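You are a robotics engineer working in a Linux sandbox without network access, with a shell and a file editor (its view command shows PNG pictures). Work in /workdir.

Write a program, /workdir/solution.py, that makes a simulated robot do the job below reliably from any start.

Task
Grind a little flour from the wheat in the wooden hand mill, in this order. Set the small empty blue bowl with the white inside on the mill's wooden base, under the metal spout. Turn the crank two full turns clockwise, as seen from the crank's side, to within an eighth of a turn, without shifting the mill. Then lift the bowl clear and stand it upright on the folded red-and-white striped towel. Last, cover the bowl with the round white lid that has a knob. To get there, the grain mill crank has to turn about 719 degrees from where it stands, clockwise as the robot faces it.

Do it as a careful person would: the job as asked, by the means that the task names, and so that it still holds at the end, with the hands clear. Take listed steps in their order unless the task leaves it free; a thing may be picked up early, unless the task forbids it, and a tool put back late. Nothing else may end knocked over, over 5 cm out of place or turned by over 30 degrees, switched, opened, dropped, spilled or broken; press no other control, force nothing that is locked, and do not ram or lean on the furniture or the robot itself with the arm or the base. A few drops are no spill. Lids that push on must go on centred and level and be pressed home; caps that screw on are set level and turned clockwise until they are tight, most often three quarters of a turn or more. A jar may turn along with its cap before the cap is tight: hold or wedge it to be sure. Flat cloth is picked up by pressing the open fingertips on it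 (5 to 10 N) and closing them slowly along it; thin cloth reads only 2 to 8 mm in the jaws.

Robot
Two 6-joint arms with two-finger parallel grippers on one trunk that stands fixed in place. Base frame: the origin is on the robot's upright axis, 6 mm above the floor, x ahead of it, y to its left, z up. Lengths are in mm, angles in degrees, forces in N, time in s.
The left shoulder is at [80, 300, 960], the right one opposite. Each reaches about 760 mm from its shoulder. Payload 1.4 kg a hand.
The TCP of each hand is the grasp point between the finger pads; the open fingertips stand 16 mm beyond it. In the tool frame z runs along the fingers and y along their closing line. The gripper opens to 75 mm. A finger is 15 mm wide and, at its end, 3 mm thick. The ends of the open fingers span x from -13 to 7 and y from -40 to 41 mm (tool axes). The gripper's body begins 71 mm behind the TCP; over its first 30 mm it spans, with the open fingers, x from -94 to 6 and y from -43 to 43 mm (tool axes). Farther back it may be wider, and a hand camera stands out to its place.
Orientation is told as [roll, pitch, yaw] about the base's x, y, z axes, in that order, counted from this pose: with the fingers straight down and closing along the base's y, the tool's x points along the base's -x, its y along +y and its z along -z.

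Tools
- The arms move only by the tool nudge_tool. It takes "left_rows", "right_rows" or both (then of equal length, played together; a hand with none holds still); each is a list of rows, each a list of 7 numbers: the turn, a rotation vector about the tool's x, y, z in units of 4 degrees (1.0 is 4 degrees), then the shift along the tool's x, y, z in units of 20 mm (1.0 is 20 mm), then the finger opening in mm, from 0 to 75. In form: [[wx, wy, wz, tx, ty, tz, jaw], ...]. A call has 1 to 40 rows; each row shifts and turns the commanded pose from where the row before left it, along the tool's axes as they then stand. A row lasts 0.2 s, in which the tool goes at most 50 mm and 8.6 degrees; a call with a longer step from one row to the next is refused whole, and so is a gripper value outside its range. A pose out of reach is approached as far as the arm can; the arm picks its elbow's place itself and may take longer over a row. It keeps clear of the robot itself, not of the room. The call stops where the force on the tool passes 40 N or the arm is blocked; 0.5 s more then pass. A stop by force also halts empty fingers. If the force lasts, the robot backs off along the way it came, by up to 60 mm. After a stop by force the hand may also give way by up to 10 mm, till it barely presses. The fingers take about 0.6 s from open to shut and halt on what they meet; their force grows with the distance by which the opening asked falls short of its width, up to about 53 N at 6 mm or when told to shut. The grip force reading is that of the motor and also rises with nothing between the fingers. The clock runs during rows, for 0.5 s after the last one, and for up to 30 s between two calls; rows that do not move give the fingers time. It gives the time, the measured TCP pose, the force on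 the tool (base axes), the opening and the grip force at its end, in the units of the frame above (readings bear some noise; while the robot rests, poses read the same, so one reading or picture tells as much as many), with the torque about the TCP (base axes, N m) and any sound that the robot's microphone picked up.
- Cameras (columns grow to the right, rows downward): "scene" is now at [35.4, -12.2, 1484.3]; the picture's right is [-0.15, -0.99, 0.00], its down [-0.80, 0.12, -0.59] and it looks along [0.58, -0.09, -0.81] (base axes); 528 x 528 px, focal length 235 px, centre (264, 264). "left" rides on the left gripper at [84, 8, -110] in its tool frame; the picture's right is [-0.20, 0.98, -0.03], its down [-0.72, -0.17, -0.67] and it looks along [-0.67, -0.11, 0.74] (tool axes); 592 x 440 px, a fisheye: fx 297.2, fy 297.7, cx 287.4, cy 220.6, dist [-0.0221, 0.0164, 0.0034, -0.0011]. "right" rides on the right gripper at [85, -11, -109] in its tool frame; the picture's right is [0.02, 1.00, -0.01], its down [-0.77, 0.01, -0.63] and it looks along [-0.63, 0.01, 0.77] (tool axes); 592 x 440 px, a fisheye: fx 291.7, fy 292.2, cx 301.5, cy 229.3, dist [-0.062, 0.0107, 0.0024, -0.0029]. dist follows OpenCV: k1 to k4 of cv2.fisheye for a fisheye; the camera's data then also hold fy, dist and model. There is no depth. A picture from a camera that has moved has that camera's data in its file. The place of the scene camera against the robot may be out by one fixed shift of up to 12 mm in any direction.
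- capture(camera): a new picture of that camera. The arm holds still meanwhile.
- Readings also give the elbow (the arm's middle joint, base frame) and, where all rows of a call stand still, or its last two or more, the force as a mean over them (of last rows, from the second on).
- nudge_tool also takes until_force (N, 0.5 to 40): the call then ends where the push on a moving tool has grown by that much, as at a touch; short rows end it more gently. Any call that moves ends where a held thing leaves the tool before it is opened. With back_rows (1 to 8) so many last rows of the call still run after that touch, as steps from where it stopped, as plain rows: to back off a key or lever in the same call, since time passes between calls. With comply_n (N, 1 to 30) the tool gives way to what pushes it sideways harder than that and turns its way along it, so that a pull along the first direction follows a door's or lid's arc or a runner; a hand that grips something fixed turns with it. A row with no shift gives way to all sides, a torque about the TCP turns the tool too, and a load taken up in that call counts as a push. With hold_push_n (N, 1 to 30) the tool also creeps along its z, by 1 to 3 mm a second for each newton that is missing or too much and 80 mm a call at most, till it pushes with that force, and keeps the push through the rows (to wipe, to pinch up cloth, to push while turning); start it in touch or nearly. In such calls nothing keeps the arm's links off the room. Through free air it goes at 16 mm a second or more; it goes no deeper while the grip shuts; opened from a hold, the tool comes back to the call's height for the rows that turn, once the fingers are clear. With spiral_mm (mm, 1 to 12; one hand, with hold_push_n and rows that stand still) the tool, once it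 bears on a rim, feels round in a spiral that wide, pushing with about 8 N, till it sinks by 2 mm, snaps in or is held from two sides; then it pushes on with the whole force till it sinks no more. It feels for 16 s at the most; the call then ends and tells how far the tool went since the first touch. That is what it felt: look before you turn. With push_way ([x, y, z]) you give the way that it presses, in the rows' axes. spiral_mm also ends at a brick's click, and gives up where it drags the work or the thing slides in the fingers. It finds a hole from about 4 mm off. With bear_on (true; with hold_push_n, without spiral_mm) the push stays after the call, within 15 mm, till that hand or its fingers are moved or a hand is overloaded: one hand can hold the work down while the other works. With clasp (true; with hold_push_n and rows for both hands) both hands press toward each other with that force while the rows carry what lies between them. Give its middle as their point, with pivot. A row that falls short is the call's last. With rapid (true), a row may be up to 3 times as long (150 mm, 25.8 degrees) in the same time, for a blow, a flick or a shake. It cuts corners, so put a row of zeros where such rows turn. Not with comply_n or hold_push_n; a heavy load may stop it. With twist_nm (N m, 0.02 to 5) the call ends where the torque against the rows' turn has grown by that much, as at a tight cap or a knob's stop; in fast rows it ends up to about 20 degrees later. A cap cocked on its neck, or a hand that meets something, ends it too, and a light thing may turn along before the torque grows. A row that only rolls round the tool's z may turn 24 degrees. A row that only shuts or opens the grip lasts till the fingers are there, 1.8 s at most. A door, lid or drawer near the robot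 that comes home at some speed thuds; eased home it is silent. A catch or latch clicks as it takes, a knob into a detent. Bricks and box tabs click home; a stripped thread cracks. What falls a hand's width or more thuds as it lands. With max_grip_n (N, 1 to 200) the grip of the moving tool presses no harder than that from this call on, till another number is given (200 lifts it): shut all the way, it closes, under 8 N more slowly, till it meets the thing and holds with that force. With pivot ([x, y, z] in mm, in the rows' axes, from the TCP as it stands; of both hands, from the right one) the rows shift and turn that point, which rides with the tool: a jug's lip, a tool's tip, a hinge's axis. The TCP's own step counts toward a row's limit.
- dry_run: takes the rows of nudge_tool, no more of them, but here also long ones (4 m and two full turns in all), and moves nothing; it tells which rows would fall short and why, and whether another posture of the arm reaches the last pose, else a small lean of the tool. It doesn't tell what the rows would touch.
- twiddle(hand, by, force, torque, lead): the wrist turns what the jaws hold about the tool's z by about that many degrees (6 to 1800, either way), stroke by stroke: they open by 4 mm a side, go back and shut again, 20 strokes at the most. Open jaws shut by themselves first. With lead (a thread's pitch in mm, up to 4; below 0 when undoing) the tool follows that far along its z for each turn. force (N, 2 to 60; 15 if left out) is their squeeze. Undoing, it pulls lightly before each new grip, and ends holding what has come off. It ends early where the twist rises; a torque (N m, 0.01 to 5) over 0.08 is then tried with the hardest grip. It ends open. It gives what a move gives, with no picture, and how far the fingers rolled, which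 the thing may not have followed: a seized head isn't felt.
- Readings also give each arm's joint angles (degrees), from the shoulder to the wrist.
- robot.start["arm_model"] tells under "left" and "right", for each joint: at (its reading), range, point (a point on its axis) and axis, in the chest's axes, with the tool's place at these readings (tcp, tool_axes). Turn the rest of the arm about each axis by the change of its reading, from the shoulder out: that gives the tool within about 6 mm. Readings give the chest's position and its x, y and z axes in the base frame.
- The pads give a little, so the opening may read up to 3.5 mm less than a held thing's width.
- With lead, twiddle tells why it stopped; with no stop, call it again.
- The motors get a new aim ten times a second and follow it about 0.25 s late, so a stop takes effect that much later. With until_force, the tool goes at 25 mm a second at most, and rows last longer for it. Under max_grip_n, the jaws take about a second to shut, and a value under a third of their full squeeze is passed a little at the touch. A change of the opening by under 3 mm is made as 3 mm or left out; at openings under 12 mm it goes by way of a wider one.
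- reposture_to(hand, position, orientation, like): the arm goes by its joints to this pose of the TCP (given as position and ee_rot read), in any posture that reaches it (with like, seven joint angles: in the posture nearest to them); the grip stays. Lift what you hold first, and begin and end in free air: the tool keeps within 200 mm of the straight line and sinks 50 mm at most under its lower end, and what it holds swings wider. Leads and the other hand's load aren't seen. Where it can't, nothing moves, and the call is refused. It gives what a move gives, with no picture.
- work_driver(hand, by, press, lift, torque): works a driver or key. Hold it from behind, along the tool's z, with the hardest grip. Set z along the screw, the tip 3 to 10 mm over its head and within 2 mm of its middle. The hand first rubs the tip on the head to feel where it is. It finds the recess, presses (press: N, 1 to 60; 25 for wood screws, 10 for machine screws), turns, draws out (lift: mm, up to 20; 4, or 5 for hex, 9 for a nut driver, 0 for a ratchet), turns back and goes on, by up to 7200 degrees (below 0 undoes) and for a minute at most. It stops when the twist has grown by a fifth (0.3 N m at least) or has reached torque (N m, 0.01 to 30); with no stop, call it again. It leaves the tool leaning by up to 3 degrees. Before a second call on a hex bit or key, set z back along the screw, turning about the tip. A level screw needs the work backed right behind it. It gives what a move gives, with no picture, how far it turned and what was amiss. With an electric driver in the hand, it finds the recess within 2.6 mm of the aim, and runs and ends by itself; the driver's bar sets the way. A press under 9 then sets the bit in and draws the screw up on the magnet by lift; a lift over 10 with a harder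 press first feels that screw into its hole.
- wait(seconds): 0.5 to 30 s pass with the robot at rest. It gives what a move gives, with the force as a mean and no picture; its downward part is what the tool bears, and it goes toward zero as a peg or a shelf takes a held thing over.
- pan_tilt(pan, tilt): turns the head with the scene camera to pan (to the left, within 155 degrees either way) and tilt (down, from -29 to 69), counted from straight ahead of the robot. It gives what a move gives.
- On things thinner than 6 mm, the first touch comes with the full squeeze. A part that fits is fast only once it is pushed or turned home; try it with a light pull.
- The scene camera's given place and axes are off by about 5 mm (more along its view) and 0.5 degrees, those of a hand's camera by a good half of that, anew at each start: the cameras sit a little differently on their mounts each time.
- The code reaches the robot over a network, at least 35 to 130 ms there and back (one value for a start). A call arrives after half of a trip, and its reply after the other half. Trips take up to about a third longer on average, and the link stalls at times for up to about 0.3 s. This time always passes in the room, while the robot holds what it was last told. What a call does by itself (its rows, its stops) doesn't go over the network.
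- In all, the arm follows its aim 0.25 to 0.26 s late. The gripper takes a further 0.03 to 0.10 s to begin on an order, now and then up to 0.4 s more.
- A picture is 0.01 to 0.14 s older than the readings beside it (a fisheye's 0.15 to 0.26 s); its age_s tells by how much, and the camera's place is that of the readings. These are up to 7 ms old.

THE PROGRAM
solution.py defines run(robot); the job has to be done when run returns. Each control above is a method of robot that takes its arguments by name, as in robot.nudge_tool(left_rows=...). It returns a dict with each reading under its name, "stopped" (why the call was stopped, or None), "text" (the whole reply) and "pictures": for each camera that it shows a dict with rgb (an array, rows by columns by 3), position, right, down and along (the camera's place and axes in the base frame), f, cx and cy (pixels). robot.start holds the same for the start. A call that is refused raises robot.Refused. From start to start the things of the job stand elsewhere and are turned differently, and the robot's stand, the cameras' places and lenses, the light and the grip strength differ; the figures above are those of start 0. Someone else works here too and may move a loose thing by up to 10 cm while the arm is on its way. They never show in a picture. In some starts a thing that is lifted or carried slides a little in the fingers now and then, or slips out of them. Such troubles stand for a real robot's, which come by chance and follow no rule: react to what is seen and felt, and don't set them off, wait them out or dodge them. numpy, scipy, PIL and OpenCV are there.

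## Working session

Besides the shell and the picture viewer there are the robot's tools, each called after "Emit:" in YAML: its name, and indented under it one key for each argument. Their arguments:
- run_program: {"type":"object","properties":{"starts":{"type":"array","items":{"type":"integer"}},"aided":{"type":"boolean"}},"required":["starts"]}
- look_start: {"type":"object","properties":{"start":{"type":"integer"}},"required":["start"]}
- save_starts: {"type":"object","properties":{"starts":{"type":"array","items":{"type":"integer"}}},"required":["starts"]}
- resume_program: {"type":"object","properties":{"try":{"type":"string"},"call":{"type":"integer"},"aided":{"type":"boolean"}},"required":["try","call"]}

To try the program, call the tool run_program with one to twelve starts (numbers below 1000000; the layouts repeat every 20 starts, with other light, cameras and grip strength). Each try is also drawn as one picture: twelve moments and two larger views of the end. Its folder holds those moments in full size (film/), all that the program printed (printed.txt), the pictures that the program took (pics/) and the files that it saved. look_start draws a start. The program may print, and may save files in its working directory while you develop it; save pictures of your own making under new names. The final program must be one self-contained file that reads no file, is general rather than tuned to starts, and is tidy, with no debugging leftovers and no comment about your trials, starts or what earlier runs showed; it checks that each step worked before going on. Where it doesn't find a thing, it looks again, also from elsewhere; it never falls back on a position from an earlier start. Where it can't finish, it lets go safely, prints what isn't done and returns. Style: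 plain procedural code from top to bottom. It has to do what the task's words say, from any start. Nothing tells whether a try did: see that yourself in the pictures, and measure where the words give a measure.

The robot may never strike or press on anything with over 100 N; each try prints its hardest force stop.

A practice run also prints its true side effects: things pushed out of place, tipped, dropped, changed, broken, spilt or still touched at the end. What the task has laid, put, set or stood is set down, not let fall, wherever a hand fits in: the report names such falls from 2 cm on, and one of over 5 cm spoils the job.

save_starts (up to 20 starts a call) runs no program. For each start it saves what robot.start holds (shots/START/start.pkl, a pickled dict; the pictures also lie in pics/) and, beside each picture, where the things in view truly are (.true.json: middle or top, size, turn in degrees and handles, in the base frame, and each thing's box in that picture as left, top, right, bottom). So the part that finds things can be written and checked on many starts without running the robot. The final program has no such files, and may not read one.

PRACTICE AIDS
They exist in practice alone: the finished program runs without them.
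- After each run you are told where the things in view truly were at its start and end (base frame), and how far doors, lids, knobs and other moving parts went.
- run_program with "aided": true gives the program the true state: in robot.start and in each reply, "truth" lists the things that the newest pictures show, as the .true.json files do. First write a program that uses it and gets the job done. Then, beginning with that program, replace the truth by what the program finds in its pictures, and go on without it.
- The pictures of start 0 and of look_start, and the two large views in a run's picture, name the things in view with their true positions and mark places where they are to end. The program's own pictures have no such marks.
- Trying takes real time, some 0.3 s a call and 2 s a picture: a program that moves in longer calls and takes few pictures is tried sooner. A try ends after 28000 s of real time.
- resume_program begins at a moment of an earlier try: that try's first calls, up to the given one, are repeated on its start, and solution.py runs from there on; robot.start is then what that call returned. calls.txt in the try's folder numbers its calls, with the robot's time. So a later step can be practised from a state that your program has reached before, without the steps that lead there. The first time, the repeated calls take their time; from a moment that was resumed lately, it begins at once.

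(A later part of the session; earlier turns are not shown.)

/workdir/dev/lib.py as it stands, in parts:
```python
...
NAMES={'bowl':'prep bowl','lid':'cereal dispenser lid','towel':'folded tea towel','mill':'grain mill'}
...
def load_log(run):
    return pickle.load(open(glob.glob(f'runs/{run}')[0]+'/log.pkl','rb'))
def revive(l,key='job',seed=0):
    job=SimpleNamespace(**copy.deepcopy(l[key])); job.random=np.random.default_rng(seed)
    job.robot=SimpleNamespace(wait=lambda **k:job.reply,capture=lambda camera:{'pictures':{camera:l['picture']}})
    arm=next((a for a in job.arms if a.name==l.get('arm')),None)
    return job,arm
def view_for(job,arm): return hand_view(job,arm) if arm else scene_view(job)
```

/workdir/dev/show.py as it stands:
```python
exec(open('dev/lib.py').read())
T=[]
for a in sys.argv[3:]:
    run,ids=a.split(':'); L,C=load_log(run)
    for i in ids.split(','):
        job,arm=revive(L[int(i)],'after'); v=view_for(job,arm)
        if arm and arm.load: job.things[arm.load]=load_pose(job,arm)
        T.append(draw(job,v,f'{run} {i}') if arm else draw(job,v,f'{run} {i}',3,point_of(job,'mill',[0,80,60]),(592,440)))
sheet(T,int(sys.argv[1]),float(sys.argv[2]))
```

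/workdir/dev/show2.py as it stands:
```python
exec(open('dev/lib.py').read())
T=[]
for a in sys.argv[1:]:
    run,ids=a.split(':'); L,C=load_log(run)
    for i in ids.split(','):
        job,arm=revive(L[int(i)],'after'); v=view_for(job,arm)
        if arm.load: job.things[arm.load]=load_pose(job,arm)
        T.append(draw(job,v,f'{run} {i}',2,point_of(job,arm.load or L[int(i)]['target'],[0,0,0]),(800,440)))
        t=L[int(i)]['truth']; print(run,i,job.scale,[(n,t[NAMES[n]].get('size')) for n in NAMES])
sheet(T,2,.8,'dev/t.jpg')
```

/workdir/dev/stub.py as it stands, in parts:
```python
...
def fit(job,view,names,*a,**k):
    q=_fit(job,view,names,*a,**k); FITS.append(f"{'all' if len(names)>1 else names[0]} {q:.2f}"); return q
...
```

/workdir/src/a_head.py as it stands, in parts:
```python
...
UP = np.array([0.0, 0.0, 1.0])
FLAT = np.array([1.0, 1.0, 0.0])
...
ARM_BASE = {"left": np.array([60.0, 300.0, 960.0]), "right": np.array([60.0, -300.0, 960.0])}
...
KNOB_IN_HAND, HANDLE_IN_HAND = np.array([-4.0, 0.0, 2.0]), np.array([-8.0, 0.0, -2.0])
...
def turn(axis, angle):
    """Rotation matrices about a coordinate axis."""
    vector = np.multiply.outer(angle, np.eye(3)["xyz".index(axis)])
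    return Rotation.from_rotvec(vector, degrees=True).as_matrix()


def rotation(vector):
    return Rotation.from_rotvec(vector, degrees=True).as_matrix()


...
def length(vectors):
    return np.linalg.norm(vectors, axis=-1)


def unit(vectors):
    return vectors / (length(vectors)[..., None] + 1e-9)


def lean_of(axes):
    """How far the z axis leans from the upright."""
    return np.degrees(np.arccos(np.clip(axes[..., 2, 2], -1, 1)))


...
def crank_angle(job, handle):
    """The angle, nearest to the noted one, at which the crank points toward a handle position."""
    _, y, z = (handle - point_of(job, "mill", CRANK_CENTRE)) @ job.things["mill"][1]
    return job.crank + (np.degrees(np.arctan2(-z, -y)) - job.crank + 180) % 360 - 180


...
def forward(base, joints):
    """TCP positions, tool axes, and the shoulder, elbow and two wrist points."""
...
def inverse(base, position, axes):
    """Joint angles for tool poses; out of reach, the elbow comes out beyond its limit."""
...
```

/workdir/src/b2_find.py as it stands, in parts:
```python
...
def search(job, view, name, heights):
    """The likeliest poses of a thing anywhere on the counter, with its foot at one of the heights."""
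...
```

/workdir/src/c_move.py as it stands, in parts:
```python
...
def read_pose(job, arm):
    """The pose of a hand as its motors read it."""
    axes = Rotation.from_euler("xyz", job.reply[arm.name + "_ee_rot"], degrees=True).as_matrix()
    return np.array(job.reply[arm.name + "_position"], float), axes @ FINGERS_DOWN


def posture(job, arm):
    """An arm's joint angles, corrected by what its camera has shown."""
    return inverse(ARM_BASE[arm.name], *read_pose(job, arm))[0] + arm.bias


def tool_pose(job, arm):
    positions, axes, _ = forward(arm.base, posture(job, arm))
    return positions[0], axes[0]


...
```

```bash
cd /workdir && cat > dev/circ.py <<'E'
exec(open('dev/lib.py').read())
for run_ in sys.argv[1:]:
    L,C=load_log(run_); out=[]
    for l in L:
        if l.get('target')!='crank' or l['doubt'][0]!=7: continue
        job,arm=revive(l,'after'); h=arm.name
        i=next(i for i in range(l['call'],len(C)) if C[i][0]=='nudge_tool' and len(C[i][1][h+'_rows'])>8)
        def rad(p,A):
            v=(p+A@HANDLE_IN_HAND-job.things['crank'][0])@job.things['mill'][1]; return v[0],np.hypot(v[1],v[2])-75*job.scale,crank_angle(job,p+A@HANDLE_IN_HAND)
        job.reply=C[i-1][2]; p,A=tool_pose(job,arm); s=rad(p,A)
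        for row in np.array(C[i][1][h+'_rows']): p=p+A@row[3:6]*20; A=A@rotation(row[:3]*4)
        c=rad(p,A); job.reply=C[i][2]; e=rad(*tool_pose(job,arm))
        out.append(f"r {s[1]:.0f}/{c[1]:.0f}/{e[1]:.0f} a {c[2]-e[2]:.0f}")
    print(run_,' | '.join(out))
E
python dev/circ.py $(ls runs | grep ^010_)
```

```text
010_start22 r 1/-2/1 a -3 | r -3/5/-2 a 18 | r -0/19/-1 a -2 | r -1/11/-3 a -11 | r 1/-4/2 a -0 | r -2/5/1 a 15 | r -2/16/-1 a -1 | r 1/9/-1 a -11
010_start23 r 1/4/4 a 1 | r 1/2/4 a 11 | r -0/8/-1 a 10 | r -1/-1/-0 a 8 | r -1/-8/-2 a 16 | r 1/1/3 a 12 | r -1/4/-3 a 13 | r -2/-1/-3 a 8
010_start24 r 2/4/1 a 1 | r -2/-3/-0 a 19 | r -2/-2/-2 a 12 | r 1/0/-1 a 13 | r 1/-0/-1 a 4 | r -2/-3/0 a 18 | r -1/-2/-1 a 16 | r 1/-1/1 a 7
010_start25 r 1/-3/-3 a -2 | r -2/4/-6 a 8 | r -4/14/2 a -0 | r 2/9/1 a -7 | r 3/-1/-2 a -5 | r -3/4/-7 a 9 | r -4/14/2 a 0 | r 0/10/1 a -7
010_start26 r 2/4/3 a 2 | r -2/1/-7 a 6 | r -1/0/5 a 5 | r 2/-1/5 a 17 | r -0/-4/-3 a 10 | r -1/-0/-6 a 6 | r -2/-2/3 a 9 | r 0/-0/5 a 15
010_start27 r 1/-0/-1 a -2 | r -3/3/-7 a 12 | r -5/3/3 a 2 | r 3/5/3 a -12 | r 1/2/-5 a -7 | r -3/3/-9 a 18 | r -3/8/4 a 2 | r 3/6/5 a -10
010_start28 r 1/1/0 a -3 | r -2/6/1 a 13 | r -1/19/-1 a -0 | r -1/9/1 a -4 | r 1/-4/1 a -2 | r -1/3/-3 a 10 | r -1/18/0 a 3 | r 5/10/7 a -2
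010_start29 r 1/-1/2 a 7 | r 2/-6/-10 a 4 | r 1/-1/-6 a 1 | r -7/-2/0 a 7 | r -1/-20/-3 a 16 | r 2/-15/-8 a 7 | r -0/-6/-7 a 4 | r -1/-11/5 a 14
010_start30 r 0/10/5 a 3 | r 1/1/6 a 9 | r -1/-12/-6 a 18 | r 1/-0/-8 a 6 | r -1/-1/6 a 12 | r -1/0/7 a 8 | r -1/-10/-6 a 17 | r 1/0/-7 a 7
010_start31 r 0/-2/-3 a 7 | r -1/-8/-2 a 8 | r 1/-14/0 a 18 | r 1/-4/1 a 21 | r -0/-4/-5 a 11 | r -2/-8/-2 a 12 | r 0/-13/1 a 17 | r 0/-3/-1 a 22
010_start33 r 1/-2/-2 a 2 | r -1/-0/-3 a 2 | r -3/-1/1 a 12 | r 0/-0/-1 a 6 | r 2/-1/-2 a -1 | r 1/-2/1 a 10 | r -2/0/-1 a 16 | r -1/1/-1 a 8
010_start34 r -1/-4/-3 a 1 | r -1/-4/-7 a 9 | r -1/12/7 a 2 | r 1/1/4 a 2 | r 3/-4/-3 a 2 | r 0/-2/-9 a 15 | r -3/9/5 a 3 | r 1/1/7 a 0
```

```bash
cd /workdir && cat > dev/circ.py <<'E'
exec(open('dev/lib.py').read())
verbose='-v' in sys.argv
for run_ in [a for a in sys.argv[1:] if a[0]!='-']:
    L,C=load_log(run_); out=[]
    for l in L:
        if l.get('target')!='crank' or l['doubt'][0]!=7: continue
        job,arm=revive(l,'after'); h=arm.name
        i=next(i for i in range(l['call'],len(C)) if C[i][0]=='nudge_tool' and len(C[i][1][h+'_rows'])>8 and C[i][1][h+'_rows'][0][6]==0)
        def rad(p,A):
            v=(p+A@HANDLE_IN_HAND-job.things['crank'][0])@job.things['mill'][1]; return v[0],np.hypot(v[1],v[2])-75*job.scale,crank_angle(job,p+A@HANDLE_IN_HAND)
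        job.reply=C[i-1][2]; s=rad(*tool_pose(job,arm)); p,A=read_pose(job,arm); q0=posture(job,arm)
        for row in np.array(C[i][1][h+'_rows']): p=p+A@row[3:6]*20; A=A@rotation(row[:3]*4)
        P,AA,_=forward(arm.base,inverse(ARM_BASE[h],p,A)+arm.bias)
        c=rad(P[0],AA[0]); job.reply=C[i][2]; e=rad(*tool_pose(job,arm))
        out.append(f"r {s[1]:.0f}/{c[1]:.0f}/{e[1]:.0f} a {c[2]-e[2]:.0f}")
        if verbose: print(i+1,round(job.crank),np.array(s),np.array(c),np.array(e),q0,posture(job,arm),C[i][2][h+'_wrist_force'])
    print(run_,' | '.join(out))
E
python dev/circ.py $(ls runs | grep ^010_); python dev/circ.py -v 010_start22 010_start29
```

```text
010_start22 r 1/1/1 a 1 | r -3/1/-2 a 14 | r -0/4/-1 a 1 | r -1/3/-3 a 1 | r 1/-2/2 a 3 | r -2/1/1 a 12 | r -2/2/-1 a 2 | r 1/1/-1 a 0
010_start23 r 1/7/4 a 1 | r 1/-1/4 a 8 | r -0/2/-1 a 12 | r -1/-1/-0 a 13 | r -1/-5/-2 a 17 | r 1/-0/3 a 10 | r -1/-2/-3 a 16 | r -2/-0/-3 a 13
010_start24 r 2/3/1 a -0 | r -2/-1/-0 a 19 | r -2/0/-2 a 8 | r 1/1/-1 a 8 | r 1/-2/-1 a 2 | r -2/-0/0 a 18 | r -1/1/-1 a 12 | r 1/-0/1 a 2
010_start25 r 1/-3/-3 a 3 | r -2/-1/-6 a 9 | r -4/0/2 a 5 | r 2/0/1 a 1 | r 3/-1/-2 a -1 | r -3/-0/-7 a 9 | r -4/-0/2 a 6 | r 0/2/1 a 1
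010_start26 r 2/4/3 a 2 | r -2/1/-7 a 7 | r -1/3/5 a 4 | r 2/-2/5 a 14 | r -0/-5/-3 a 11 | r -1/-0/-6 a 9 | r -2/-1/3 a 8 | r 0/-1/5 a 12
010_start27 r 1/-1/-1 a 2 | r -3/-1/-7 a 14 | r -5/-4/3 a 6 | r 3/-1/3 a -6 | r 1/1/-5 a -3 | r -3/-1/-9 a 20 | r -3/-0/4 a 5 | r 3/-0/5 a -6
010_start28 r 1/1/0 a 2 | r -2/0/1 a 12 | r -1/2/-1 a 4 | r -1/-1/1 a 5 | r 1/-3/1 a 4 | r -1/-2/-3 a 10 | r -1/2/0 a 7 | r 5/-1/7 a 7
010_start29 r 1/1/2 a 6 | r 2/-2/-10 a 2 | r 1/1/-6 a 0 | r -7/-2/0 a 3 | r -1/-19/-3 a 15 | r 2/-10/-8 a 7 | r -0/-1/-7 a 3 | r -1/-10/5 a 6
010_start30 r 0/8/5 a 2 | r 1/-0/6 a 7 | r -1/-8/-6 a 19 | r 1/1/-8 a 3 | r -1/-3/6 a 10 | r -1/-1/7 a 6 | r -1/-6/-6 a 18 | r 1/1/-7 a 4
010_start31 r 0/-3/-3 a 4 | r -1/2/-2 a 8 | r 1/-2/0 a 11 | r 1/-1/1 a 8 | r -0/-6/-5 a 7 | r -2/1/-2 a 12 | r 0/-0/1 a 9 | r 0/-0/-1 a 9
010_start33 r 1/0/-2 a 2 | r -1/-0/-3 a 2 | r -3/-2/1 a 12 | r 0/0/-1 a 8 | r 2/1/-2 a -1 | r 1/-2/1 a 9 | r -2/-3/-1 a 17 | r -1/2/-1 a 9
010_start34 r -1/-2/-3 a 1 | r -1/-1/-7 a 6 | r -1/5/7 a 1 | r 1/-2/4 a 4 | r 3/-2/-3 a 1 | r 0/0/-9 a 13 | r -3/2/5 a 3 | r 1/-2/7 a 2
51 0 [-0.4  1.1  2.4] [-1.9  0.8 87.7] [-1.2  0.8 86.6] [ 24.1  12.7 119.1 -10.7  47.1 -24.4] [ 10.7  16.8 136.8 -42.9  -4.7  44.8] [0.5, 0.2, 2.9]
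59 86 [ 1.8 -3.1 87. ] [  3.9   0.6 182.2] [  6.6  -1.8 167.8] [ 32.2  28.4 112.7 -15.1  55.6 -18.1] [ 20.5  13.2 122.5 -23.4   5.   51.9] [6.8, 2.7, -1.2]
67 167 [  0.1  -0.4 166.1] [ -8.1   4.3 268.6] [  1.7  -0.7 267.1] [ 40.5  32.1  93.3   6.3  61.4 -14. ] [ 10.4  -0.6 124.4 -18.6  -7.7  50.8] [13.2, 3.2, -1.6]
75 268 [  0.8  -0.9 268.4] [  5.7   3.2 362.4] [  3.2  -2.6 361.8] [ 33.3  18.   93.8  16.8  57.  -17. ] [ -1.9   3.9 131.2 -22.1 -17.3  43. ] [0.4, 1.6, 2.9]
82 361 [ -1.    0.5 362.4] [ -2.7  -1.6 448.1] [ -0.5   1.8 444.9] [ 24.2  12.2 118.4  -9.8  46.9 -23.4] [ 11.2  15.9 136.1 -40.9  -2.7  45.4] [-2.0, -0.9, 1.5]
89 445 [  0.2  -1.7 445.8] [  1.4   1.2 539.8] [  3.7   1.5 528.1] [ 32.2  28.2 113.2 -14.7  55.6 -19.3] [ 21.   12.9 123.1 -23.8   5.   52. ] [10.2, 2.2, -2.6]
97 527 [ -1.   -1.6 524.8] [ -9.3   2.  629.2] [ -0.1  -1.2 627.5] [ 40.4  31.9  93.8   6.1  61.4 -14. ] [ 10.2  -0.8 125.1 -19.5  -8.1  51.3] [12.5, 3.0, -0.9]
104 628 [  1.    1.1 627.1] [  7.    0.8 720.7] [  3.3  -1.3 720.4] [ 33.1  18.   92.8  18.1  56.3 -16.5] [ -2.1   3.6 130.  -19.8 -17.1  43. ] [-2.5, -0.6, 3.0]
010_start22 r 1/1/1 a 1 | r -3/1/-2 a 14 | r -0/4/-1 a 1 | r -1/3/-3 a 1 | r 1/-2/2 a 3 | r -2/1/1 a 12 | r -2/2/-1 a 2 | r 1/1/-1 a 0
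48 0 [0.6 1.  0.6] [ 0.3  0.6 88.1] [-0.2  1.9 81.8] [-47.6  -5.5 123.8 -21.2 -26.9 -79.1] [-52.4   4.9 106.   20.8 -51.9 -22.1] [2.3, 0.2, 0.3]
56 87 [-1.3  2.3 88.1] [  1.5  -1.7 176.2] [  2.5 -10.5 173.7] [-36.6 -10.8 148.6 -42.1 -15.7 -79.9] [-43.1  -9.5 103.7  30.5 -45.  -13.2] [0.6, 3.7, -6.9]
63 175 [ -0.1   0.9 175.5] [  1.    1.2 270.5] [  4.5  -6.2 270.1] [-18.6 -29.7 142.1 -18.    1.9 -78.3] [-51.4  14.9  55.2  63.7 -54.3 -21.1] [2.8, -3.2, 0.3]
71 270 [  0.7  -7.2 270.5] [ -1.5  -2.  361.5] [ -0.2   0.2 358.7] [-35.8 -18.7 115.3   1.6 -15.  -76.4] [-58.   24.3  60.3  54.8 -57.3 -28.4] [-2.9, 7.9, -0.7]
79 346 [ -0.   -0.8 345.3] [ -7.6 -18.9 462. ] [ -7.3  -2.8 446.8] [-46.9  -7.4 118.9 -12.8 -25.8 -78.7] [-53.2   8.3  98.1  34.2 -52.5 -13.8] [2.8, 0.9, -2.9]
86 450 [ -0.    2.5 450.1] [  7.4 -10.1 535. ] [  5.3  -7.9 527.6] [-36.1 -11.5 150.3 -44.2 -17.3 -77.6] [-42.8  -9.5 106.   28.5 -47.5 -11.8] [-3.4, 6.7, -5.1]
93 530 [ -1.1  -0.1 529.2] [  1.4  -1.3 634.5] [  0.3  -7.1 631.3] [-16.6 -29.8 146.1 -23.1   3.9 -81.2] [-51.7  12.3  59.9  61.1 -55.9 -19.1] [-2.9, 6.2, -6.8]
100 623 [  0.2  -1.2 622.1] [ -5.4 -10.  711.8] [ -4.1   4.6 705.9] [-32.3 -21.5 115.8   3.9 -11.4 -75.7] [-58.5  24.5  56.3  58.8 -58.3 -24. ] [-0.2, 3.9, 0.1]
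010_start29 r 1/1/2 a 6 | r 2/-2/-10 a 2 | r 1/1/-6 a 0 | r -7/-2/0 a 3 | r -1/-19/-3 a 15 | r 2/-10/-8 a 7 | r -0/-1/-7 a 3 | r -1/-10/5 a 6
```

```bash
cd /workdir && for s in 27 30 34; do echo $s; sed -n '/^lid>bowl/,$p' runs/010_start$s/trace.txt | cut -c1-230; done; grep -h ' scene ' runs/010*/trace.txt | awk '{printf "%s ", $8}'
```

```text
27
lid>bowl right cost 18.1 tilt 55 side 0 spot [0 0]
 [22@141] look right lid True all 0.95, lid 1.22 d [ 0.6 -1.7 -0.6] r [-0.1 -0.1 -0.3] 2.0s
 [23@145] look right lid True all 0.96, lid 1.15 d [ 0.7 -0.7 -1.9] r [-0.1  0.2 -0.4] 1.8s
 [24@149] look right lid True all 0.94, lid 1.16 d [-0.1 -0.3  0.4] r [-0.1  0.1  0.1] 1.8s
 [25@153] look right lid True all 0.93, lid 1.15 d [ 0.2  0.7 -0.6] r [ 0.2 -0.1 -0.6] 1.8s
 approach [42. 72. 27. 24.  1.  5.] tip 0 gap 9 bias [ 8.  -5.6  1.1] [-0.7  0.5  0.5  1.   0.3 -3.6]
 @159 grip True 28.3 [-2.4 -2.5 -1.5] [-0.  -0.3  0.4]
 [26@166] look right bowl True lid 0.97, all 0.82, bowl 0.95 d [-2.9  3.5  3.5] r [0.5 1.1 1.5] | rel err [ 1.  -1.7  1.5] lean 6/6 1.9s
 [27@170] look right bowl True lid 0.98, all 0.85, bowl 0.88 d [0.  0.1 0.4] r [ 0.6 -0.1  0.1] | rel err [ 1.9 -1.8  0.2] lean 12/12 1.7s
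 [28@174] look right bowl True lid 0.99, all 0.69, bowl 0.66 d [ 0.8 -4.1 -0.3] r [0.1 0.2 0. ] | rel err [ 1.3 -1.7 -0.5] lean 9/9 1.8s
 approach [26. 59. 48.  6.  3. -1.] tip 9 gap 18 bias [10.1 -9.5  4.7] [-0.9  0.3  0.5  1.8 -2.1 -3.1]
 @182 lower [-0.  0. 15.] [-1.  0.  7.] [0. 1. 8.] [1. 1. 5.] [2. 2. 1.] [ 4.  2. -0.] [ 3.  1. -0.] [ 2.  1. -0.] [ 0.6 -2.  -0.3]
[29@186] scene True s 0.936 crank 730/729.0 0.93 bowl None [ 4. -8.  2.] lid 1.32 [  7. -11.   2.] towel None [ 4. -8. -0.] mill 1.0 [  6. -11.  -0.] 5 2.1s
lid>bowl right cost 3.3 tilt 67 side 0 spot [0 0]
 [30@189] look right lid True all 0.71, lid 0.93 d [ 1.3 -6.4  1.4] r [ 0.1 -0.9  2.2] 1.8s
 [31@193] look right lid True all 0.56, lid 0.72 d [-2.1  3.8 -0.3] r [ 0.5  0.4 -0.3] 1.8s
 approach [27. 66. 35.  9.  6.  4.] tip 0 gap 17 bias [  9.4 -15.6   2.6] [-1.   0.2  0.5  1.2 -4.1 -3.7]
 @198 grip True 28.6 [-1.3 -1.   2.5] [-0.3  0.3 -0. ]
 [32@203] look right bowl True lid 0.32, lid 0.27, lid 0.50, all 0.83, bowl 0.89 d [-2.7  2.6 -0.3] r [-0.5 -0.3 -1.5] | rel err [4.7 3.3 3.9] lean 1/4 2.6s
 [33@207] look right bowl True lid 0.44, lid 0.21, lid 0.19, all 0.73, bowl 0.79 d [-1.1  2.3  0.7] r [0.3 0.  0.2] | rel err [4.2 2.3 3.4] lean 1/2 2.6s
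 [34@211] look right bowl True lid 0.57, all 0.72, bowl 0.65 d [ 0.1  1.5 -0.8] r [ 0.   0.1 -1.1] | rel err [4.2 3.5 0.7] lean 2/3 1.8s
 approach [25. 57. 53.  2.  2.  4.] tip 0 gap 17 bias [ 5.1 -8.3  1.8] [-0.5  0.2  0.5  1.1 -1.3 -2.7]
 @217 lower [0. 0. 6.] [1. 1. 5.] [3. 1. 3.] [2. 1. 2.] [2. 1. 2.] [2. 0. 2.] [ 0.1 -0.5 -0. ]
[35@221] scene True s 0.936 crank 730/729.0 0.93 bowl None [ 2. -8.  4.] lid 1.39 [ 6. -9.  2.] towel None [ 4. -8. -0.] mill 1.01 [  7. -11.  -0.] 5 2.2s
The flour is ground, and the bowl stands covered on the towel.
30
lid>bowl left cost 0.0 tilt 46 side 0 spot [0 0]
 [22@144] look left lid True all 1.02, lid 1.18 d [ 1.1 -0.8 -1.9] r [ 0.6 -0.   0.9] 1.9s
 [23@148] look left lid True all 1.05, lid 1.15 d [ 1.6 -0.  -0.1] r [-0.1  0.3 -0.3] 1.5s
 approach [ 26.  24. 109.   1.   2.  -1.] tip 0 gap 15 bias [14.2 -5.3 -0.6] [-0.2  0.8  0.  -0.2 -3.3 -0.2]
 @153 grip True 28.5 [5.3 2.6 3.3] [ 1.8 -3.  -0.5]
 [24@159] look left bowl True lid 0.84, all 0.75, bowl 0.83 d [-7.1 -1.4  6.5] r [ 0.4 -0.3 -0. ] | rel err [-4.   0.1  5.6] lean 3/3 1.7s
 [25@162] look left bowl True lid 0.79, all 0.67, bowl 0.43, bowl 0.46, bowl 0.47 d [-2.  -0.6  0.9] r [ 0.1 -0.6  0.2] | rel err [-1.8 -0.2  2.8] lean 1/1 2.2s
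 approach [ 1. 36. 77. 17.  5.  0.] tip 0 gap 19 bias [ 4.6 -7.4 -0.1] [-0.3  0.1 -0.  -0.4 -3.8 -0.1]
 @171 lower [ 4. -2. 26.] [ 1. -1. 16.] [ 1. -0. 11.] [ 1. -1.  7.] [1. 0. 5.] [3. 0. 3.] [ 5. -0.  3.] [5. 0. 3.] [ 4. -0.  2.] [-0.1 -3.8  0.1]
[26@175] scene True s 0.930 crank 721/720.4 0.88 bowl None [ 3.  1. -2.] lid 1.34 [ 3.  2. -3.] towel None [ 4. -2. -6.] mill 1.03 [ 8.  1. -6.] 5 2.0s
The flour is ground, and the bowl stands covered on the towel.
34
lid>bowl left cost 4.2 tilt 55 side 0 spot [0 0]
 [22@142] look left lid True all 0.97, lid 1.22 d [1.1 4.2 3.3] r [-0.9  0.7  0.3] 2.1s
 [23@146] look left lid True all 0.83, lid 1.14 d [-0.4 -0.8 -0.8] r [ 0.  -0.4 -0. ] 2.1s
 approach [  5.  12. 107.   6.   1.  -1.] tip 0 gap 14 bias [10.1  1.4  6.6] [ 0.5  0.3 -0.2 -0.1  0.2  1.5]
 @151 grip True 31.8 [ 0.5  0.  -1.6] [ 0.2  0.  -0. ]
 [24@157] look left bowl True lid 0.80, all 0.88, bowl 0.72 d [ 1.4 -0.8 -2.5] r [ 0.  -0.2 -0.6] | rel err [-1.   0.4 -0.1] lean 3/3 2.0s
 [25@160] look left bowl False lid 0.82, all 0.88, bowl 0.35, bowl 0.35, bowl 0.36 d [0. 0. 0.] r [0. 0. 0.] | rel err [-1.7  0.9 -0.2] lean 3/3 2.5s
 approach None  bias [10.6  2.1  4.7] [ 0.4  0.5 -0.1 -0.5  0.6  1.9]
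 @173 lower [-1. -1. 17.] [-0. -0. 17.] [ 1.  1. 17.] [-0.  0. 12.] [-0. -0.  8.] [-0. -0.  6.] [0. 0. 4.] [ 1.  0. -0.] [ 2.  0. -1.] [ 4.  0. -2.] [ 4. -0. -1.] [ 0.1 -3.   0.1]
[26@177] scene True s 1.044 crank 706/707.6 0.87 bowl 1.15 [19.  2.  3.] lid 1.42 [17.  1.  4.] towel 1.13 [14.  1.  5.] mill 0.9 [15.  1.  5.] 9 3.2s
lid>bowl left cost 3.3 tilt 55 side 0 spot [0 0]
 [27@180] look left lid True all 0.95, lid 1.22 d [0.8 0.5 0.6] r [ 0.1  0.3 -0. ] 2.2s
 [28@184] look left lid True all 0.87, lid 1.18 d [-0.  -0.3 -0.2] r [ 0.   0.  -0.1] 1.9s
 approach [  4.  12. 107.   6.   1.  -1.] tip 0 gap 15 bias [11.4  1.8  8. ] [ 0.5  0.4 -0.2  0.1  0.2  1.7]
 @187 grip True 31.8 [1.5 0.2 0.7] [ 0.4 -0.1  0.2]
 [29@192] look left bowl True lid 0.84, all 0.91, bowl 0.81 d [-1.7 -1.  -2.8] r [-0.2 -0.6 -0.2] | rel err [-2.9  0.2 -0.1] lean 3/3 2.1s
 [30@196] look left bowl True lid 0.81, all 0.86, bowl 0.41, bowl 0.41, bowl 0.41 d [ 2.9 -3.6  1.1] r [ 0.2  0.3 -0.7] | rel err [ 0.3 -0.6  0.5] lean 3/3 2.4s
 approach [-17.  41.  52.  29.  -1.  -2.] tip 3 gap 21 bias [12.1  0.9  6. ] [ 0.2  0.5 -0.1 -0.4  0.6  2.1]
 @201 lower [ 4. -2.  3.] [ 2. -1.  1.] [ 2. -0.  1.] [ 2. -0. -0.] [1. 0. 0.] [ 0.3  0.  -0.1]
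[31@205] scene True s 1.044 crank 706/707.6 0.87 bowl None [16.  1.  5.] lid 1.35 [17.  0.  4.] towel None [14.  1.  5.] mill 0.9 [15.  1.  5.] 5 2.3s
The flour is ground, and the bowl stands covered on the towel.
1.11 1.1 1.12 1.11 1.12 1.08 1.06 1.07 1.05 1.06 1.06 0.83 0.83 0.8 0.78 0.8 0.81 0.93 0.94 1.01 1.02 1.03 0.74 0.76 0.79 0.79 0.8 0.79 0.91 0.9 0.91 0.92 0.93 0.93 0.92 0.91 0.95 0.94 0.96 1.04 1.05 1.03 1.02 1.02 1.02 0.85 0.89 0.89 0.88 0.88 0.98 0.97 0.94 0.94 0.94 0.88 0.86 0.87 0.88 0.87 0.81 0.83 0.87 0.88 0.87 0.87 
```

```bash
cd /workdir && python dev/show2.py 010_start34:25 010_start30:25 010_start27:32,33
```

```text
010_start34 25 1.0437672418422193 [('bowl', [120.0, 115.0, 53.0]), ('lid', [139.0, 139.0, 46.0]), ('towel', None), ('mill', [187.0, 270.0, 273.0])]
010_start30 25 0.9304807779312251 [('bowl', [108.0, 103.0, 48.0]), ('lid', [125.0, 125.0, 41.0]), ('towel', None), ('mill', [167.0, 242.0, 244.0])]
010_start27 32 0.9358544787233509 [('bowl', [108.0, 103.0, 48.0]), ('lid', [125.0, 125.0, 41.0]), ('towel', None), ('mill', [168.0, 242.0, 245.0])]
010_start27 33 0.9358544787233509 [('bowl', [108.0, 103.0, 48.0]), ('lid', [125.0, 125.0, 41.0]), ('towel', None), ('mill', [168.0, 242.0, 245.0])]
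```

View /workdir/dev/t.jpg

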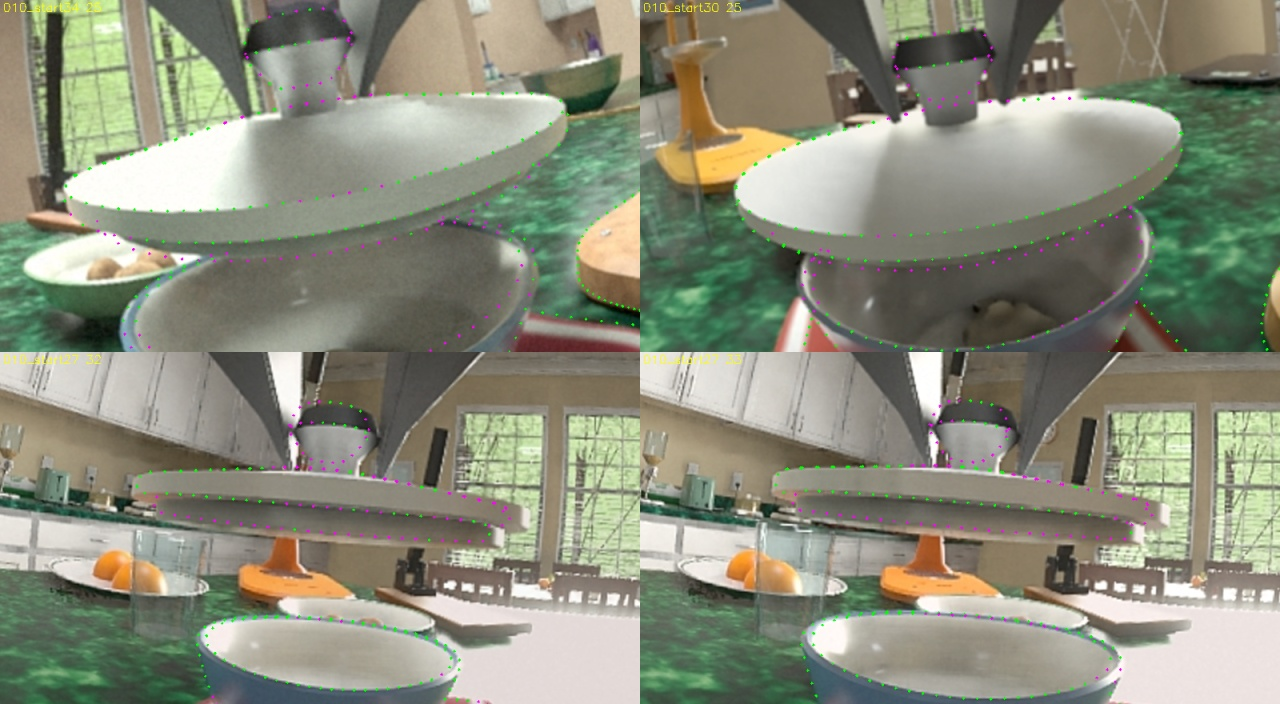

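```bash
cd /workdir && cat > dev/absent.py <<'E'
exec(open('dev/lib.py').read())
from collections import defaultdict
R=defaultdict(list); rng=np.random.default_rng(1)
for run_ in sys.argv[1:]:
    L,C=load_log(run_)
    for l in L:
        if l['kind']!='look' or l['target'] in('crank','mill'): continue
        job,arm=revive(l,'after'); v=view_for(job,arm); t=l['target']; known=dict(job.things)
        for far in (0,rng.uniform(15,30),rng.uniform(30,60),rng.uniform(60,100)):
            w=turn('z',rng.uniform(0,360))[:,0]*far; best=(-1,0)
            for wid in (1,1.5,2.2):
                job.things=dict(known); job.things[t]=known[t][0]+w,known[t][1]
                q=fit(job,v,[t],wid*np.array([4,4,2]),np.zeros(3)); best=max(best,(q,length((job.things[t][0]-known[t][0]))))
                if q>.55: break
            R[(t,arm.load)].append((far,*best))
for k,r in R.items():
    r=np.array(r); print(k,'true',np.sort(r[r[:,0]==0,1])[:6].round(2).tolist())
    w=r[r[:,2]>8]; w=w[np.argsort(-w[:,1])]
    print('  wrong',len(w),'of',len(r),' '.join(f'{q:.2f}({f:.0f}>{e:.0f})' for f,q,e in w[:22]))
E
time python dev/absent.py $(ls runs | grep ^010_)
```

```text
('bowl', None) true [0.53, 0.61, 0.63, 0.63, 0.64, 0.65]
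  wrong 70 of 212 1.01(28>10) 0.67(31>10) 0.61(27>14) 0.56(28>13) 0.39(64>24) 0.38(68>76) 0.35(65>59) 0.35(62>23) 0.31(46>30) 0.31(46>43) 0.31(66>50) 0.30(61>82) 0.29(53>14) 0.29(54>38) 0.28(78>76) 0.28(99>111) 0.27(61>51) 0.26(68>64) 0.25(59>78) 0.24(90>102) 0.24(92>98) 0.23(98>87)
('towel', 'bowl') true [0.75, 0.76, 0.79, 0.81, 0.84, 0.84]
  wrong 79 of 112 1.23(44>16) 1.22(21>15) 0.96(25>17) 0.94(22>10) 0.92(28>21) 0.91(59>58) 0.90(24>19) 0.86(22>15) 0.86(86>94) 0.85(47>13) 0.85(24>13) 0.83(33>15) 0.82(17>16) 0.81(28>15) 0.81(26>15) 0.81(29>15) 0.80(30>19) 0.79(33>31) 0.76(45>39) 0.75(42>40) 0.73(47>46) 0.73(59>55)
('lid', None) true [0.72, 0.93, 0.98, 1.0, 1.01, 1.06]
  wrong 54 of 128 0.76(28>11) 0.62(20>14) 0.62(17>13) 0.56(22>8) 0.43(58>25) 0.36(50>29) 0.31(47>31) 0.31(64>37) 0.30(55>27) 0.26(70>76) 0.24(54>41) 0.24(85>81) 0.23(59>39) 0.23(87>98) 0.21(71>76) 0.20(85>74) 0.19(74>58) 0.19(54>60) 0.19(97>80) 0.19(74>74) 0.19(71>72) 0.19(91>97)
('bowl', 'lid') true [0.33, 0.41, 0.42, 0.44, 0.47, 0.48]
  wrong 64 of 128 0.79(30>14) 0.66(28>9) 0.57(16>8) 0.39(47>25) 0.35(66>62) 0.35(80>59) 0.33(16>9) 0.33(52>62) 0.30(60>66) 0.30(68>68) 0.29(52>51) 0.28(51>58) 0.26(91>96) 0.25(95>111) 0.25(66>76) 0.23(99>100) 0.23(45>25) 0.21(56>58) 0.20(28>25) 0.20(98>88) 0.19(44>43) 0.19(70>76)
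real	5m1.578s
user	4m59.011s
sys	0m4.691s
```

```bash
cd /workdir && cat > dev/quals.py <<'E'
import re,glob,sys,pickle
from collections import defaultdict
R=defaultdict(list)
for d in [d for p in sys.argv[1:] for d in glob.glob(f'runs/{p}')]:
    stage=0; what=''
    for line in open(d+'/trace.txt'):
        if re.match(r'(bowl|lid)>|crank ',line): stage=0; what=line.split()[0]
        if line.startswith(' approach'): stage=0
        m=re.search(r'\[(\d+)@\d+\] look \w+ (\w+) (True|False) (.*?) d \[',line)
        if m:
            best={}
            for f in m[4].split(', '):
                n,q=f.split(); best[n]=max(best.get(n,-9),float(q))
            for n,q in best.items(): R[(what,m[2],min(stage,2 if what=='crank' else 1),n)].append((q,d.split('start')[1]+':'+m[1]))
            stage+=1
        m=re.search(r'\[(\d+)@\d+\] scene',line)
        if m:
            for n,q in re.findall(r'(bowl|lid|towel|mill) ([\d.]+) \[',line): R[('scene','',0,n)].append((float(q),d.split('start')[1]+':'+m[1]))
for k in sorted(R): print(*k,len(R[k]),' '.join(f'{q}({w})' for q,w in sorted(R[k])[:4]))
E
python dev/quals.py '010_*'
```

```text
bowl>mill bowl 0 all 13 0.73(30:1) 0.77(31:1) 0.83(22:1) 0.84(28:1)
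bowl>mill bowl 0 bowl 13 0.8(31:1) 0.86(24:1) 0.88(30:1) 0.9(33:1)
bowl>mill bowl 1 all 14 0.56(31:2) 0.79(22:2) 0.8(31:3) 0.82(28:2)
bowl>mill bowl 1 bowl 14 0.76(22:2) 0.81(34:2) 0.82(30:2) 0.82(31:3)
bowl>mill mill 0 all 12 0.7(28:3) 0.77(22:3) 0.77(25:3) 0.77(26:3)
bowl>mill mill 0 bowl 12 0.57(22:3) 0.81(31:4) 0.83(26:3) 0.84(27:3)
bowl>mill mill 0 mill 12 0.39(22:3) 0.68(33:3) 0.71(31:4) 0.72(29:3)
bowl>mill mill 1 all 12 0.7(28:4) 0.71(26:4) 0.73(24:4) 0.77(33:4)
bowl>mill mill 1 bowl 12 0.61(22:4) 0.76(34:4) 0.79(27:4) 0.8(26:4)
bowl>mill mill 1 mill 12 0.6(22:4) 0.63(26:4) 0.67(33:4) 0.7(31:5)
bowl>towel bowl 0 all 13 0.76(28:17) 0.81(33:17) 0.83(22:17) 0.85(25:17)
bowl>towel bowl 0 bowl 13 0.63(27:17) 0.63(33:17) 0.66(31:18) 0.84(24:18)
bowl>towel bowl 1 all 13 0.69(28:18) 0.74(31:19) 0.75(27:18) 0.75(33:18)
bowl>towel bowl 1 bowl 13 0.53(27:18) 0.61(33:18) 0.64(23:21) 0.65(31:19)
bowl>towel towel 0 all 12 0.75(26:22) 0.77(22:19) 0.86(25:19) 0.87(24:20)
bowl>towel towel 0 bowl 12 0.66(23:22) 0.75(34:19) 0.76(22:19) 0.76(31:20)
bowl>towel towel 0 towel 12 0.76(22:19) 0.8(23:22) 0.84(28:19) 0.89(26:22)
bowl>towel towel 1 all 16 0.66(22:20) 0.94(28:20) 0.97(27:20) 0.99(34:20)
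bowl>towel towel 1 bowl 16 0.73(31:21) 0.75(22:20) 0.75(34:20) 0.77(23:23)
bowl>towel towel 1 towel 16 0.75(22:20) 0.81(26:24) 0.84(28:20) 0.87(23:23)
crank crank 0 all 12 0.65(33:6) 0.68(31:7) 0.7(29:6) 0.72(25:6)
crank crank 0 crank 12 0.58(31:7) 0.62(29:6) 0.77(28:6) 0.79(25:6)
crank crank 1 all 12 0.63(33:7) 0.65(28:7) 0.65(31:8) 0.68(24:7)
crank crank 1 crank 12 0.61(29:7) 0.61(31:8) 0.69(28:7) 0.7(24:7)
crank crank 2 all 96 0.42(29:12) 0.51(24:9) 0.55(29:9) 0.55(33:9)
crank crank 2 crank 96 0.37(29:11) 0.39(25:9) 0.4(28:8) 0.41(26:9)
lid>bowl bowl 0 all 14 0.67(26:28) 0.73(22:24) 0.75(30:24) 0.79(24:26)
lid>bowl bowl 0 bowl 14 0.6(22:24) 0.72(34:24) 0.81(24:26) 0.81(34:29)
lid>bowl bowl 0 lid 14 0.5(27:32) 0.7(28:24) 0.75(24:26) 0.8(31:25)
lid>bowl bowl 1 all 18 0.51(26:29) 0.67(30:25) 0.68(29:28) 0.69(23:29)
lid>bowl bowl 1 bowl 18 0.36(34:25) 0.41(34:30) 0.42(31:26) 0.42(31:27)
lid>bowl bowl 1 lid 18 0.44(27:33) 0.57(27:34) 0.61(28:25) 0.68(24:27)
lid>bowl lid 0 all 15 0.71(27:30) 0.83(26:26) 0.84(22:22) 0.85(24:24)
lid>bowl lid 0 lid 15 0.93(27:30) 1.0(22:22) 1.07(24:24) 1.11(31:23)
lid>bowl lid 1 all 17 0.56(27:31) 0.73(22:23) 0.78(26:27) 0.82(24:25)
lid>bowl lid 1 lid 17 0.72(27:31) 0.98(22:23) 1.01(24:25) 1.06(26:27)
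scene  0 bowl 53 0.77(24:16) 0.82(24:17) 0.83(24:5) 0.97(24:23)
scene  0 lid 66 1.3(31:28) 1.31(22:26) 1.32(27:29) 1.34(24:28)
scene  0 mill 66 0.77(31:17) 0.77(31:6) 0.77(33:16) 0.78(31:0)
scene  0 towel 53 1.02(28:21) 1.09(34:21) 1.13(26:25) 1.13(28:0)
```

```bash
cd /workdir && grep -E '^ \[(3|4)@' runs/010_start22/trace.txt | cut -c1-220; python dev/show.py 2 1 010_start22:3,4 010_start31:2 010_start24:16 && python -c "
import cv2; cv2.imwrite('dev/t.jpg',cv2.imread('dev/t.png'))"
```

```text
 [3@22] look right mill True bowl 0.57, all 0.77, mill 0.39, mill 0.39, mill 0.39 d [1.5 2.8 1.6] r [0.2 0.1 0.6] | rel err [6.3 4.2 0.8] lean 4/3 3.5s
 [4@25] look right mill True bowl 0.61, all 0.79, mill 0.60 d [ 0.6 -0.6  0.2] r [-0.  -0.2 -0.1] | rel err [5.9 3.2 3. ] lean 1/1 2.2s
```

View /workdir/dev/t.jpg

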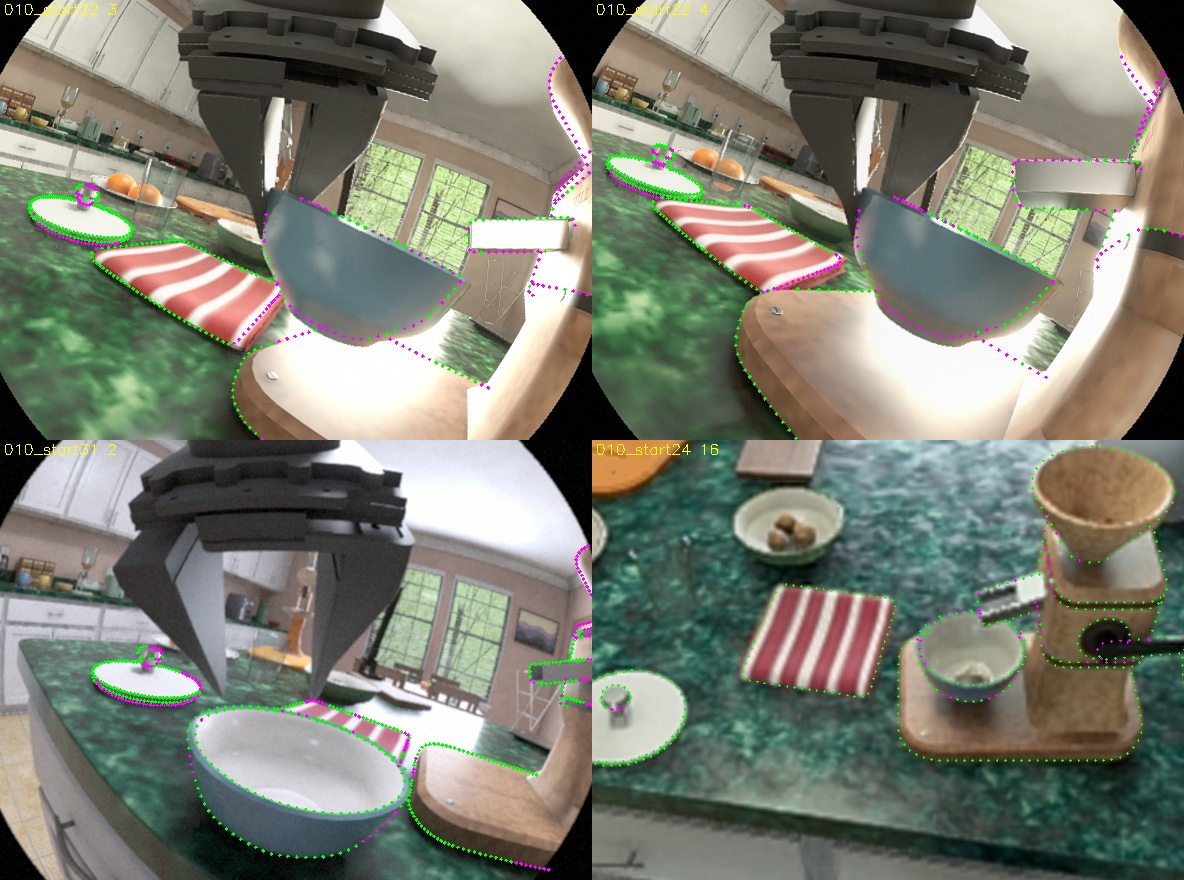

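```bash
cd /workdir && cat > dev/low.py <<'E'
exec(open('dev/lib.py').read())
import re
for run_ in sys.argv[1:]:
    L,C=load_log(run_)
    for line in open(f'runs/{run_}/trace.txt'):
        m=re.match(r'(bowl|lid)>\w+',line)
        if m: what=m[0]
        m=re.match(r' @(\d+) lower',line)
        if not m: continue
        hs=[float(x.split()[-1]) for x in re.findall(r'\[(.*?)\]',line)[:-1]]; e=int(m[1]); cs=C[e-len(hs):e]
        h='left' if 'left_rows' in cs[0][1] else 'right'
        P=[read_pose(SimpleNamespace(reply=c[2]),SimpleNamespace(name=h)) for c in cs]
        print(run_[-2:],what,' '.join(f"{z:.0f}:{lean_of(P[0][1])-lean_of(p[1]):.1f}" for z,p in zip(hs,P)))
E
python dev/low.py $(ls runs | grep ^010_)
```

```text
22 bowl>mill 17:0.0 10:-0.5 7:-0.4 6:-0.2 3:0.1 3:0.9 3:2.0 3:3.1 3:3.0
22 bowl>towel 22:0.0 19:-0.0 16:0.2 11:0.1 8:0.6 7:1.2 6:1.8 4:2.6 3:3.3 3:3.3
22 lid>bowl 8:0.0 7:0.3 2:0.4 -0:0.9 -2:1.7 -2:1.6
23 bowl>mill 20:0.0 9:-0.7 5:-0.5 2:-0.5 1:0.3 1:1.2 1:1.0
23 bowl>towel 30:0.0 16:-1.1 5:-1.1 4:-0.2 2:0.2 1:0.9 1:0.5
23 lid>bowl 22:0.0 12:-0.4 13:-0.1 4:-0.3 3:0.3 0:0.9 -2:2.0 -3:2.6 -2:2.4
24 bowl>mill 20:0.0 20:0.1 14:0.1 10:0.1 5:0.2 2:0.4 2:1.2 2:2.2 2:3.0 2:3.0
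24 bowl>towel 23:0.0 21:0.0 17:0.1 11:-0.1 7:0.0 4:0.2 1:0.9 -1:2.0 -2:2.9 -2:2.7
24 lid>bowl 23:0.0 13:-0.7 7:-0.9 2:-0.2 1:0.5 1:1.2 1:0.6
25 bowl>mill 20:0.0 19:0.3 11:-0.1 4:-0.2 1:0.6 1:1.6 1:2.4 1:2.2
25 bowl>towel 21:0.0 19:0.0 11:-0.4 5:-0.1 4:0.6 1:1.4 0:2.1 1:1.7
25 lid>bowl 9:0.0 6:0.2 3:0.7 2:1.5 1:2.0 1:2.6 1:2.1
26 bowl>mill 13:0.0 10:0.1 4:0.0 2:0.7 2:1.4 2:2.2 2:2.2
26 bowl>towel 28:0.0 27:0.1 19:-0.4 19:0.1 12:0.0 9:0.4 7:1.1 4:2.0 4:2.8 3:3.5 3:3.4
26 lid>bowl 6:0.0 4:0.5 3:1.2 2:1.8 2:1.6
27 bowl>mill 9:0.0 3:-0.4 2:0.0 1:0.7 1:1.4 2:1.4
27 bowl>towel 24:0.0 20:-0.4 10:-0.9 9:-0.6 5:-0.5 4:0.0 2:0.7 1:1.7 0:1.5
27 lid>bowl 15:0.0 7:-0.2 8:0.2 5:0.4 1:1.1 -0:2.3 -0:3.2 -0:3.0
27 lid>bowl 6:0.0 5:0.5 3:1.2 2:2.0 2:2.4 2:2.4
28 bowl>mill 19:0.0 19:0.4 14:0.4 8:0.4 4:0.4 2:0.8 2:1.7 2:2.6 2:2.7
28 bowl>towel 16:0.0 12:-0.4 13:0.0 5:-0.2 3:0.4 1:1.2 -1:2.1 -2:2.9 -1:2.7
28 lid>bowl 23:0.0 18:-0.1 10:-0.4 3:-0.6 2:0.2 1:1.2 1:2.1 1:1.9
29 bowl>mill 16:0.0 8:-0.3 3:-0.3 2:0.4 2:1.2 2:1.9 2:1.8
29 bowl>towel 17:0.0 15:0.0 10:-0.2 4:-0.1 0:0.7 -2:1.4 -3:2.1 -3:1.8
29 lid>bowl 8:0.0 6:0.4 2:0.5 1:1.2 1:1.8 1:1.5
30 bowl>mill 16:0.0 8:-0.4 5:-0.1 5:0.4 3:0.7 1:1.1 1:0.9
30 bowl>towel 18:0.0 16:-0.4 15:-0.2 10:0.1 9:0.5 8:1.3 5:2.2 4:3.3 4:4.4 4:4.2
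30 lid>bowl 26:0.0 16:-0.8 11:-0.7 7:-0.5 5:-0.2 3:0.7 3:1.8 3:2.9 2:2.8
31 bowl>mill 8:0.0 5:0.3 3:0.7 2:1.2 1:2.0 1:1.8
31 bowl>towel 17:0.0 9:-0.9 1:-1.4 -1:-0.5 -2:0.1 -2:-0.5
31 lid>bowl 17:0.0 12:0.0 6:0.0 3:0.1 1:0.7 1:1.5 -0:2.1 0:1.6
33 bowl>mill 14:0.0 10:-0.2 4:-0.3 2:0.2 1:1.1 1:1.8 0:1.8
33 bowl>towel 24:0.0 -1:-2.1 -1:-1.4 -2:-0.8 1:-1.1
33 lid>bowl 7:0.0 1:-0.2 -1:0.4 -0:0.9 -0:0.6
34 bowl>mill 7:0.0 6:0.8 6:1.3 5:1.8 4:2.7 4:1.9
34 bowl>towel 22:0.0 20:-0.2 11:-0.6 6:-0.7 5:0.2 2:1.1 0:1.9 -1:2.8 -0:2.5
34 lid>bowl 17:0.0 17:0.1 17:0.7 12:0.6 8:0.8 6:1.1 4:1.4 -0:1.8 -1:2.4 -2:3.3 -1:3.3
34 lid>bowl 3:0.0 1:0.3 1:1.1 -0:1.7 0:1.4
```

```bash
cd /workdir && cat > dev/off.py <<'E'
exec(open('dev/lib.py').read())
for run_ in sys.argv[1:]:
    L,C=load_log(run_); out=[]
    for a,b in zip(L[:-1],L[1:]):
        if a['kind']=='look' and b['kind']=='scene':
            job,arm=revive(a,'after')
            if arm.load!='lid' or not a['ok']: continue
            f=unit(tool_pose(job,arm)[1][:,2]*FLAT); F=np.array([f,np.cross(UP,f),UP])
            T=b['truth']; d=np.array(T[NAMES['lid']]['centre'])-T[NAMES['bowl']]['centre']; j2,_=revive(b,'after')
            print(run_,'true',F@d,'seen',F@(j2.things['lid'][0]-j2.things['bowl'][0]),'tilt',T[NAMES['lid']].get('tilt'),T[NAMES['bowl']].get('tilt'),'bowl moved',F@(np.array(T[NAMES['bowl']]['centre'])-a['truth'][NAMES['bowl']]['centre']))
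E
python dev/off.py $(ls runs | grep ^010_)
```

```text
010_start22 true [-2.9 -0.9 43. ] seen [-4.   0.7 47. ] tilt 1 1 bowl moved [ 1.2 -0.7 -1. ]
010_start23 true [ 1.3  0.6 45. ] seen [ 4.3  1.1 47. ] tilt 1 1 bowl moved [ 0.9 -0.4 -1. ]
010_start24 true [-3.8 -2.3 44. ] seen [-2.6 -1.2 46.8] tilt 1 1 bowl moved [1.  0.1 0. ]
010_start25 true [-2.9 -1.2 51. ] seen [-0.2  1.4 52.7] tilt 0 0 bowl moved [ 1.   0.1 -2. ]
010_start26 true [ 1.2 -1.9 46. ] seen [ 2.9 -0.4 48.3] tilt 1 1 bowl moved [ 1.   0.1 -1. ]
010_start27 true [13.8  1.5 44. ] seen [15.9 -2.  46.8] tilt 2 2 bowl moved [0. 0. 0.]
010_start27 true [-3. -2. 45.] seen [ 0.1 -4.4 46.8] tilt 1 1 bowl moved [ 0.  0. -1.]
010_start28 true [ 3.   0.4 46. ] seen [ 5.4  2.1 48.9] tilt 0 0 bowl moved [0. 0. 0.]
010_start29 true [-1.5 -2.8 50. ] seen [-0.9 -3.3 53.3] tilt 2 2 bowl moved [-0.8  1.2 -1. ]
010_start30 true [ 8.  -4.1 44. ] seen [ 7.8 -3.4 46.5] tilt 1 1 bowl moved [ 0.  0. -1.]
010_start31 true [-1.3  0.5 49. ] seen [-0.9 -1.1 52.8] tilt 2 2 bowl moved [ 0.  0. -1.]
010_start33 true [ 1.7 -1.4 45. ] seen [ 2.1 -3.  47.3] tilt 1 1 bowl moved [ 0.  0. -2.]
010_start34 true [ 2.6  1.8 50. ] seen [ 4.5  1.2 52.2] tilt 1 1 bowl moved [ 1.   0.3 -1. ]
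```

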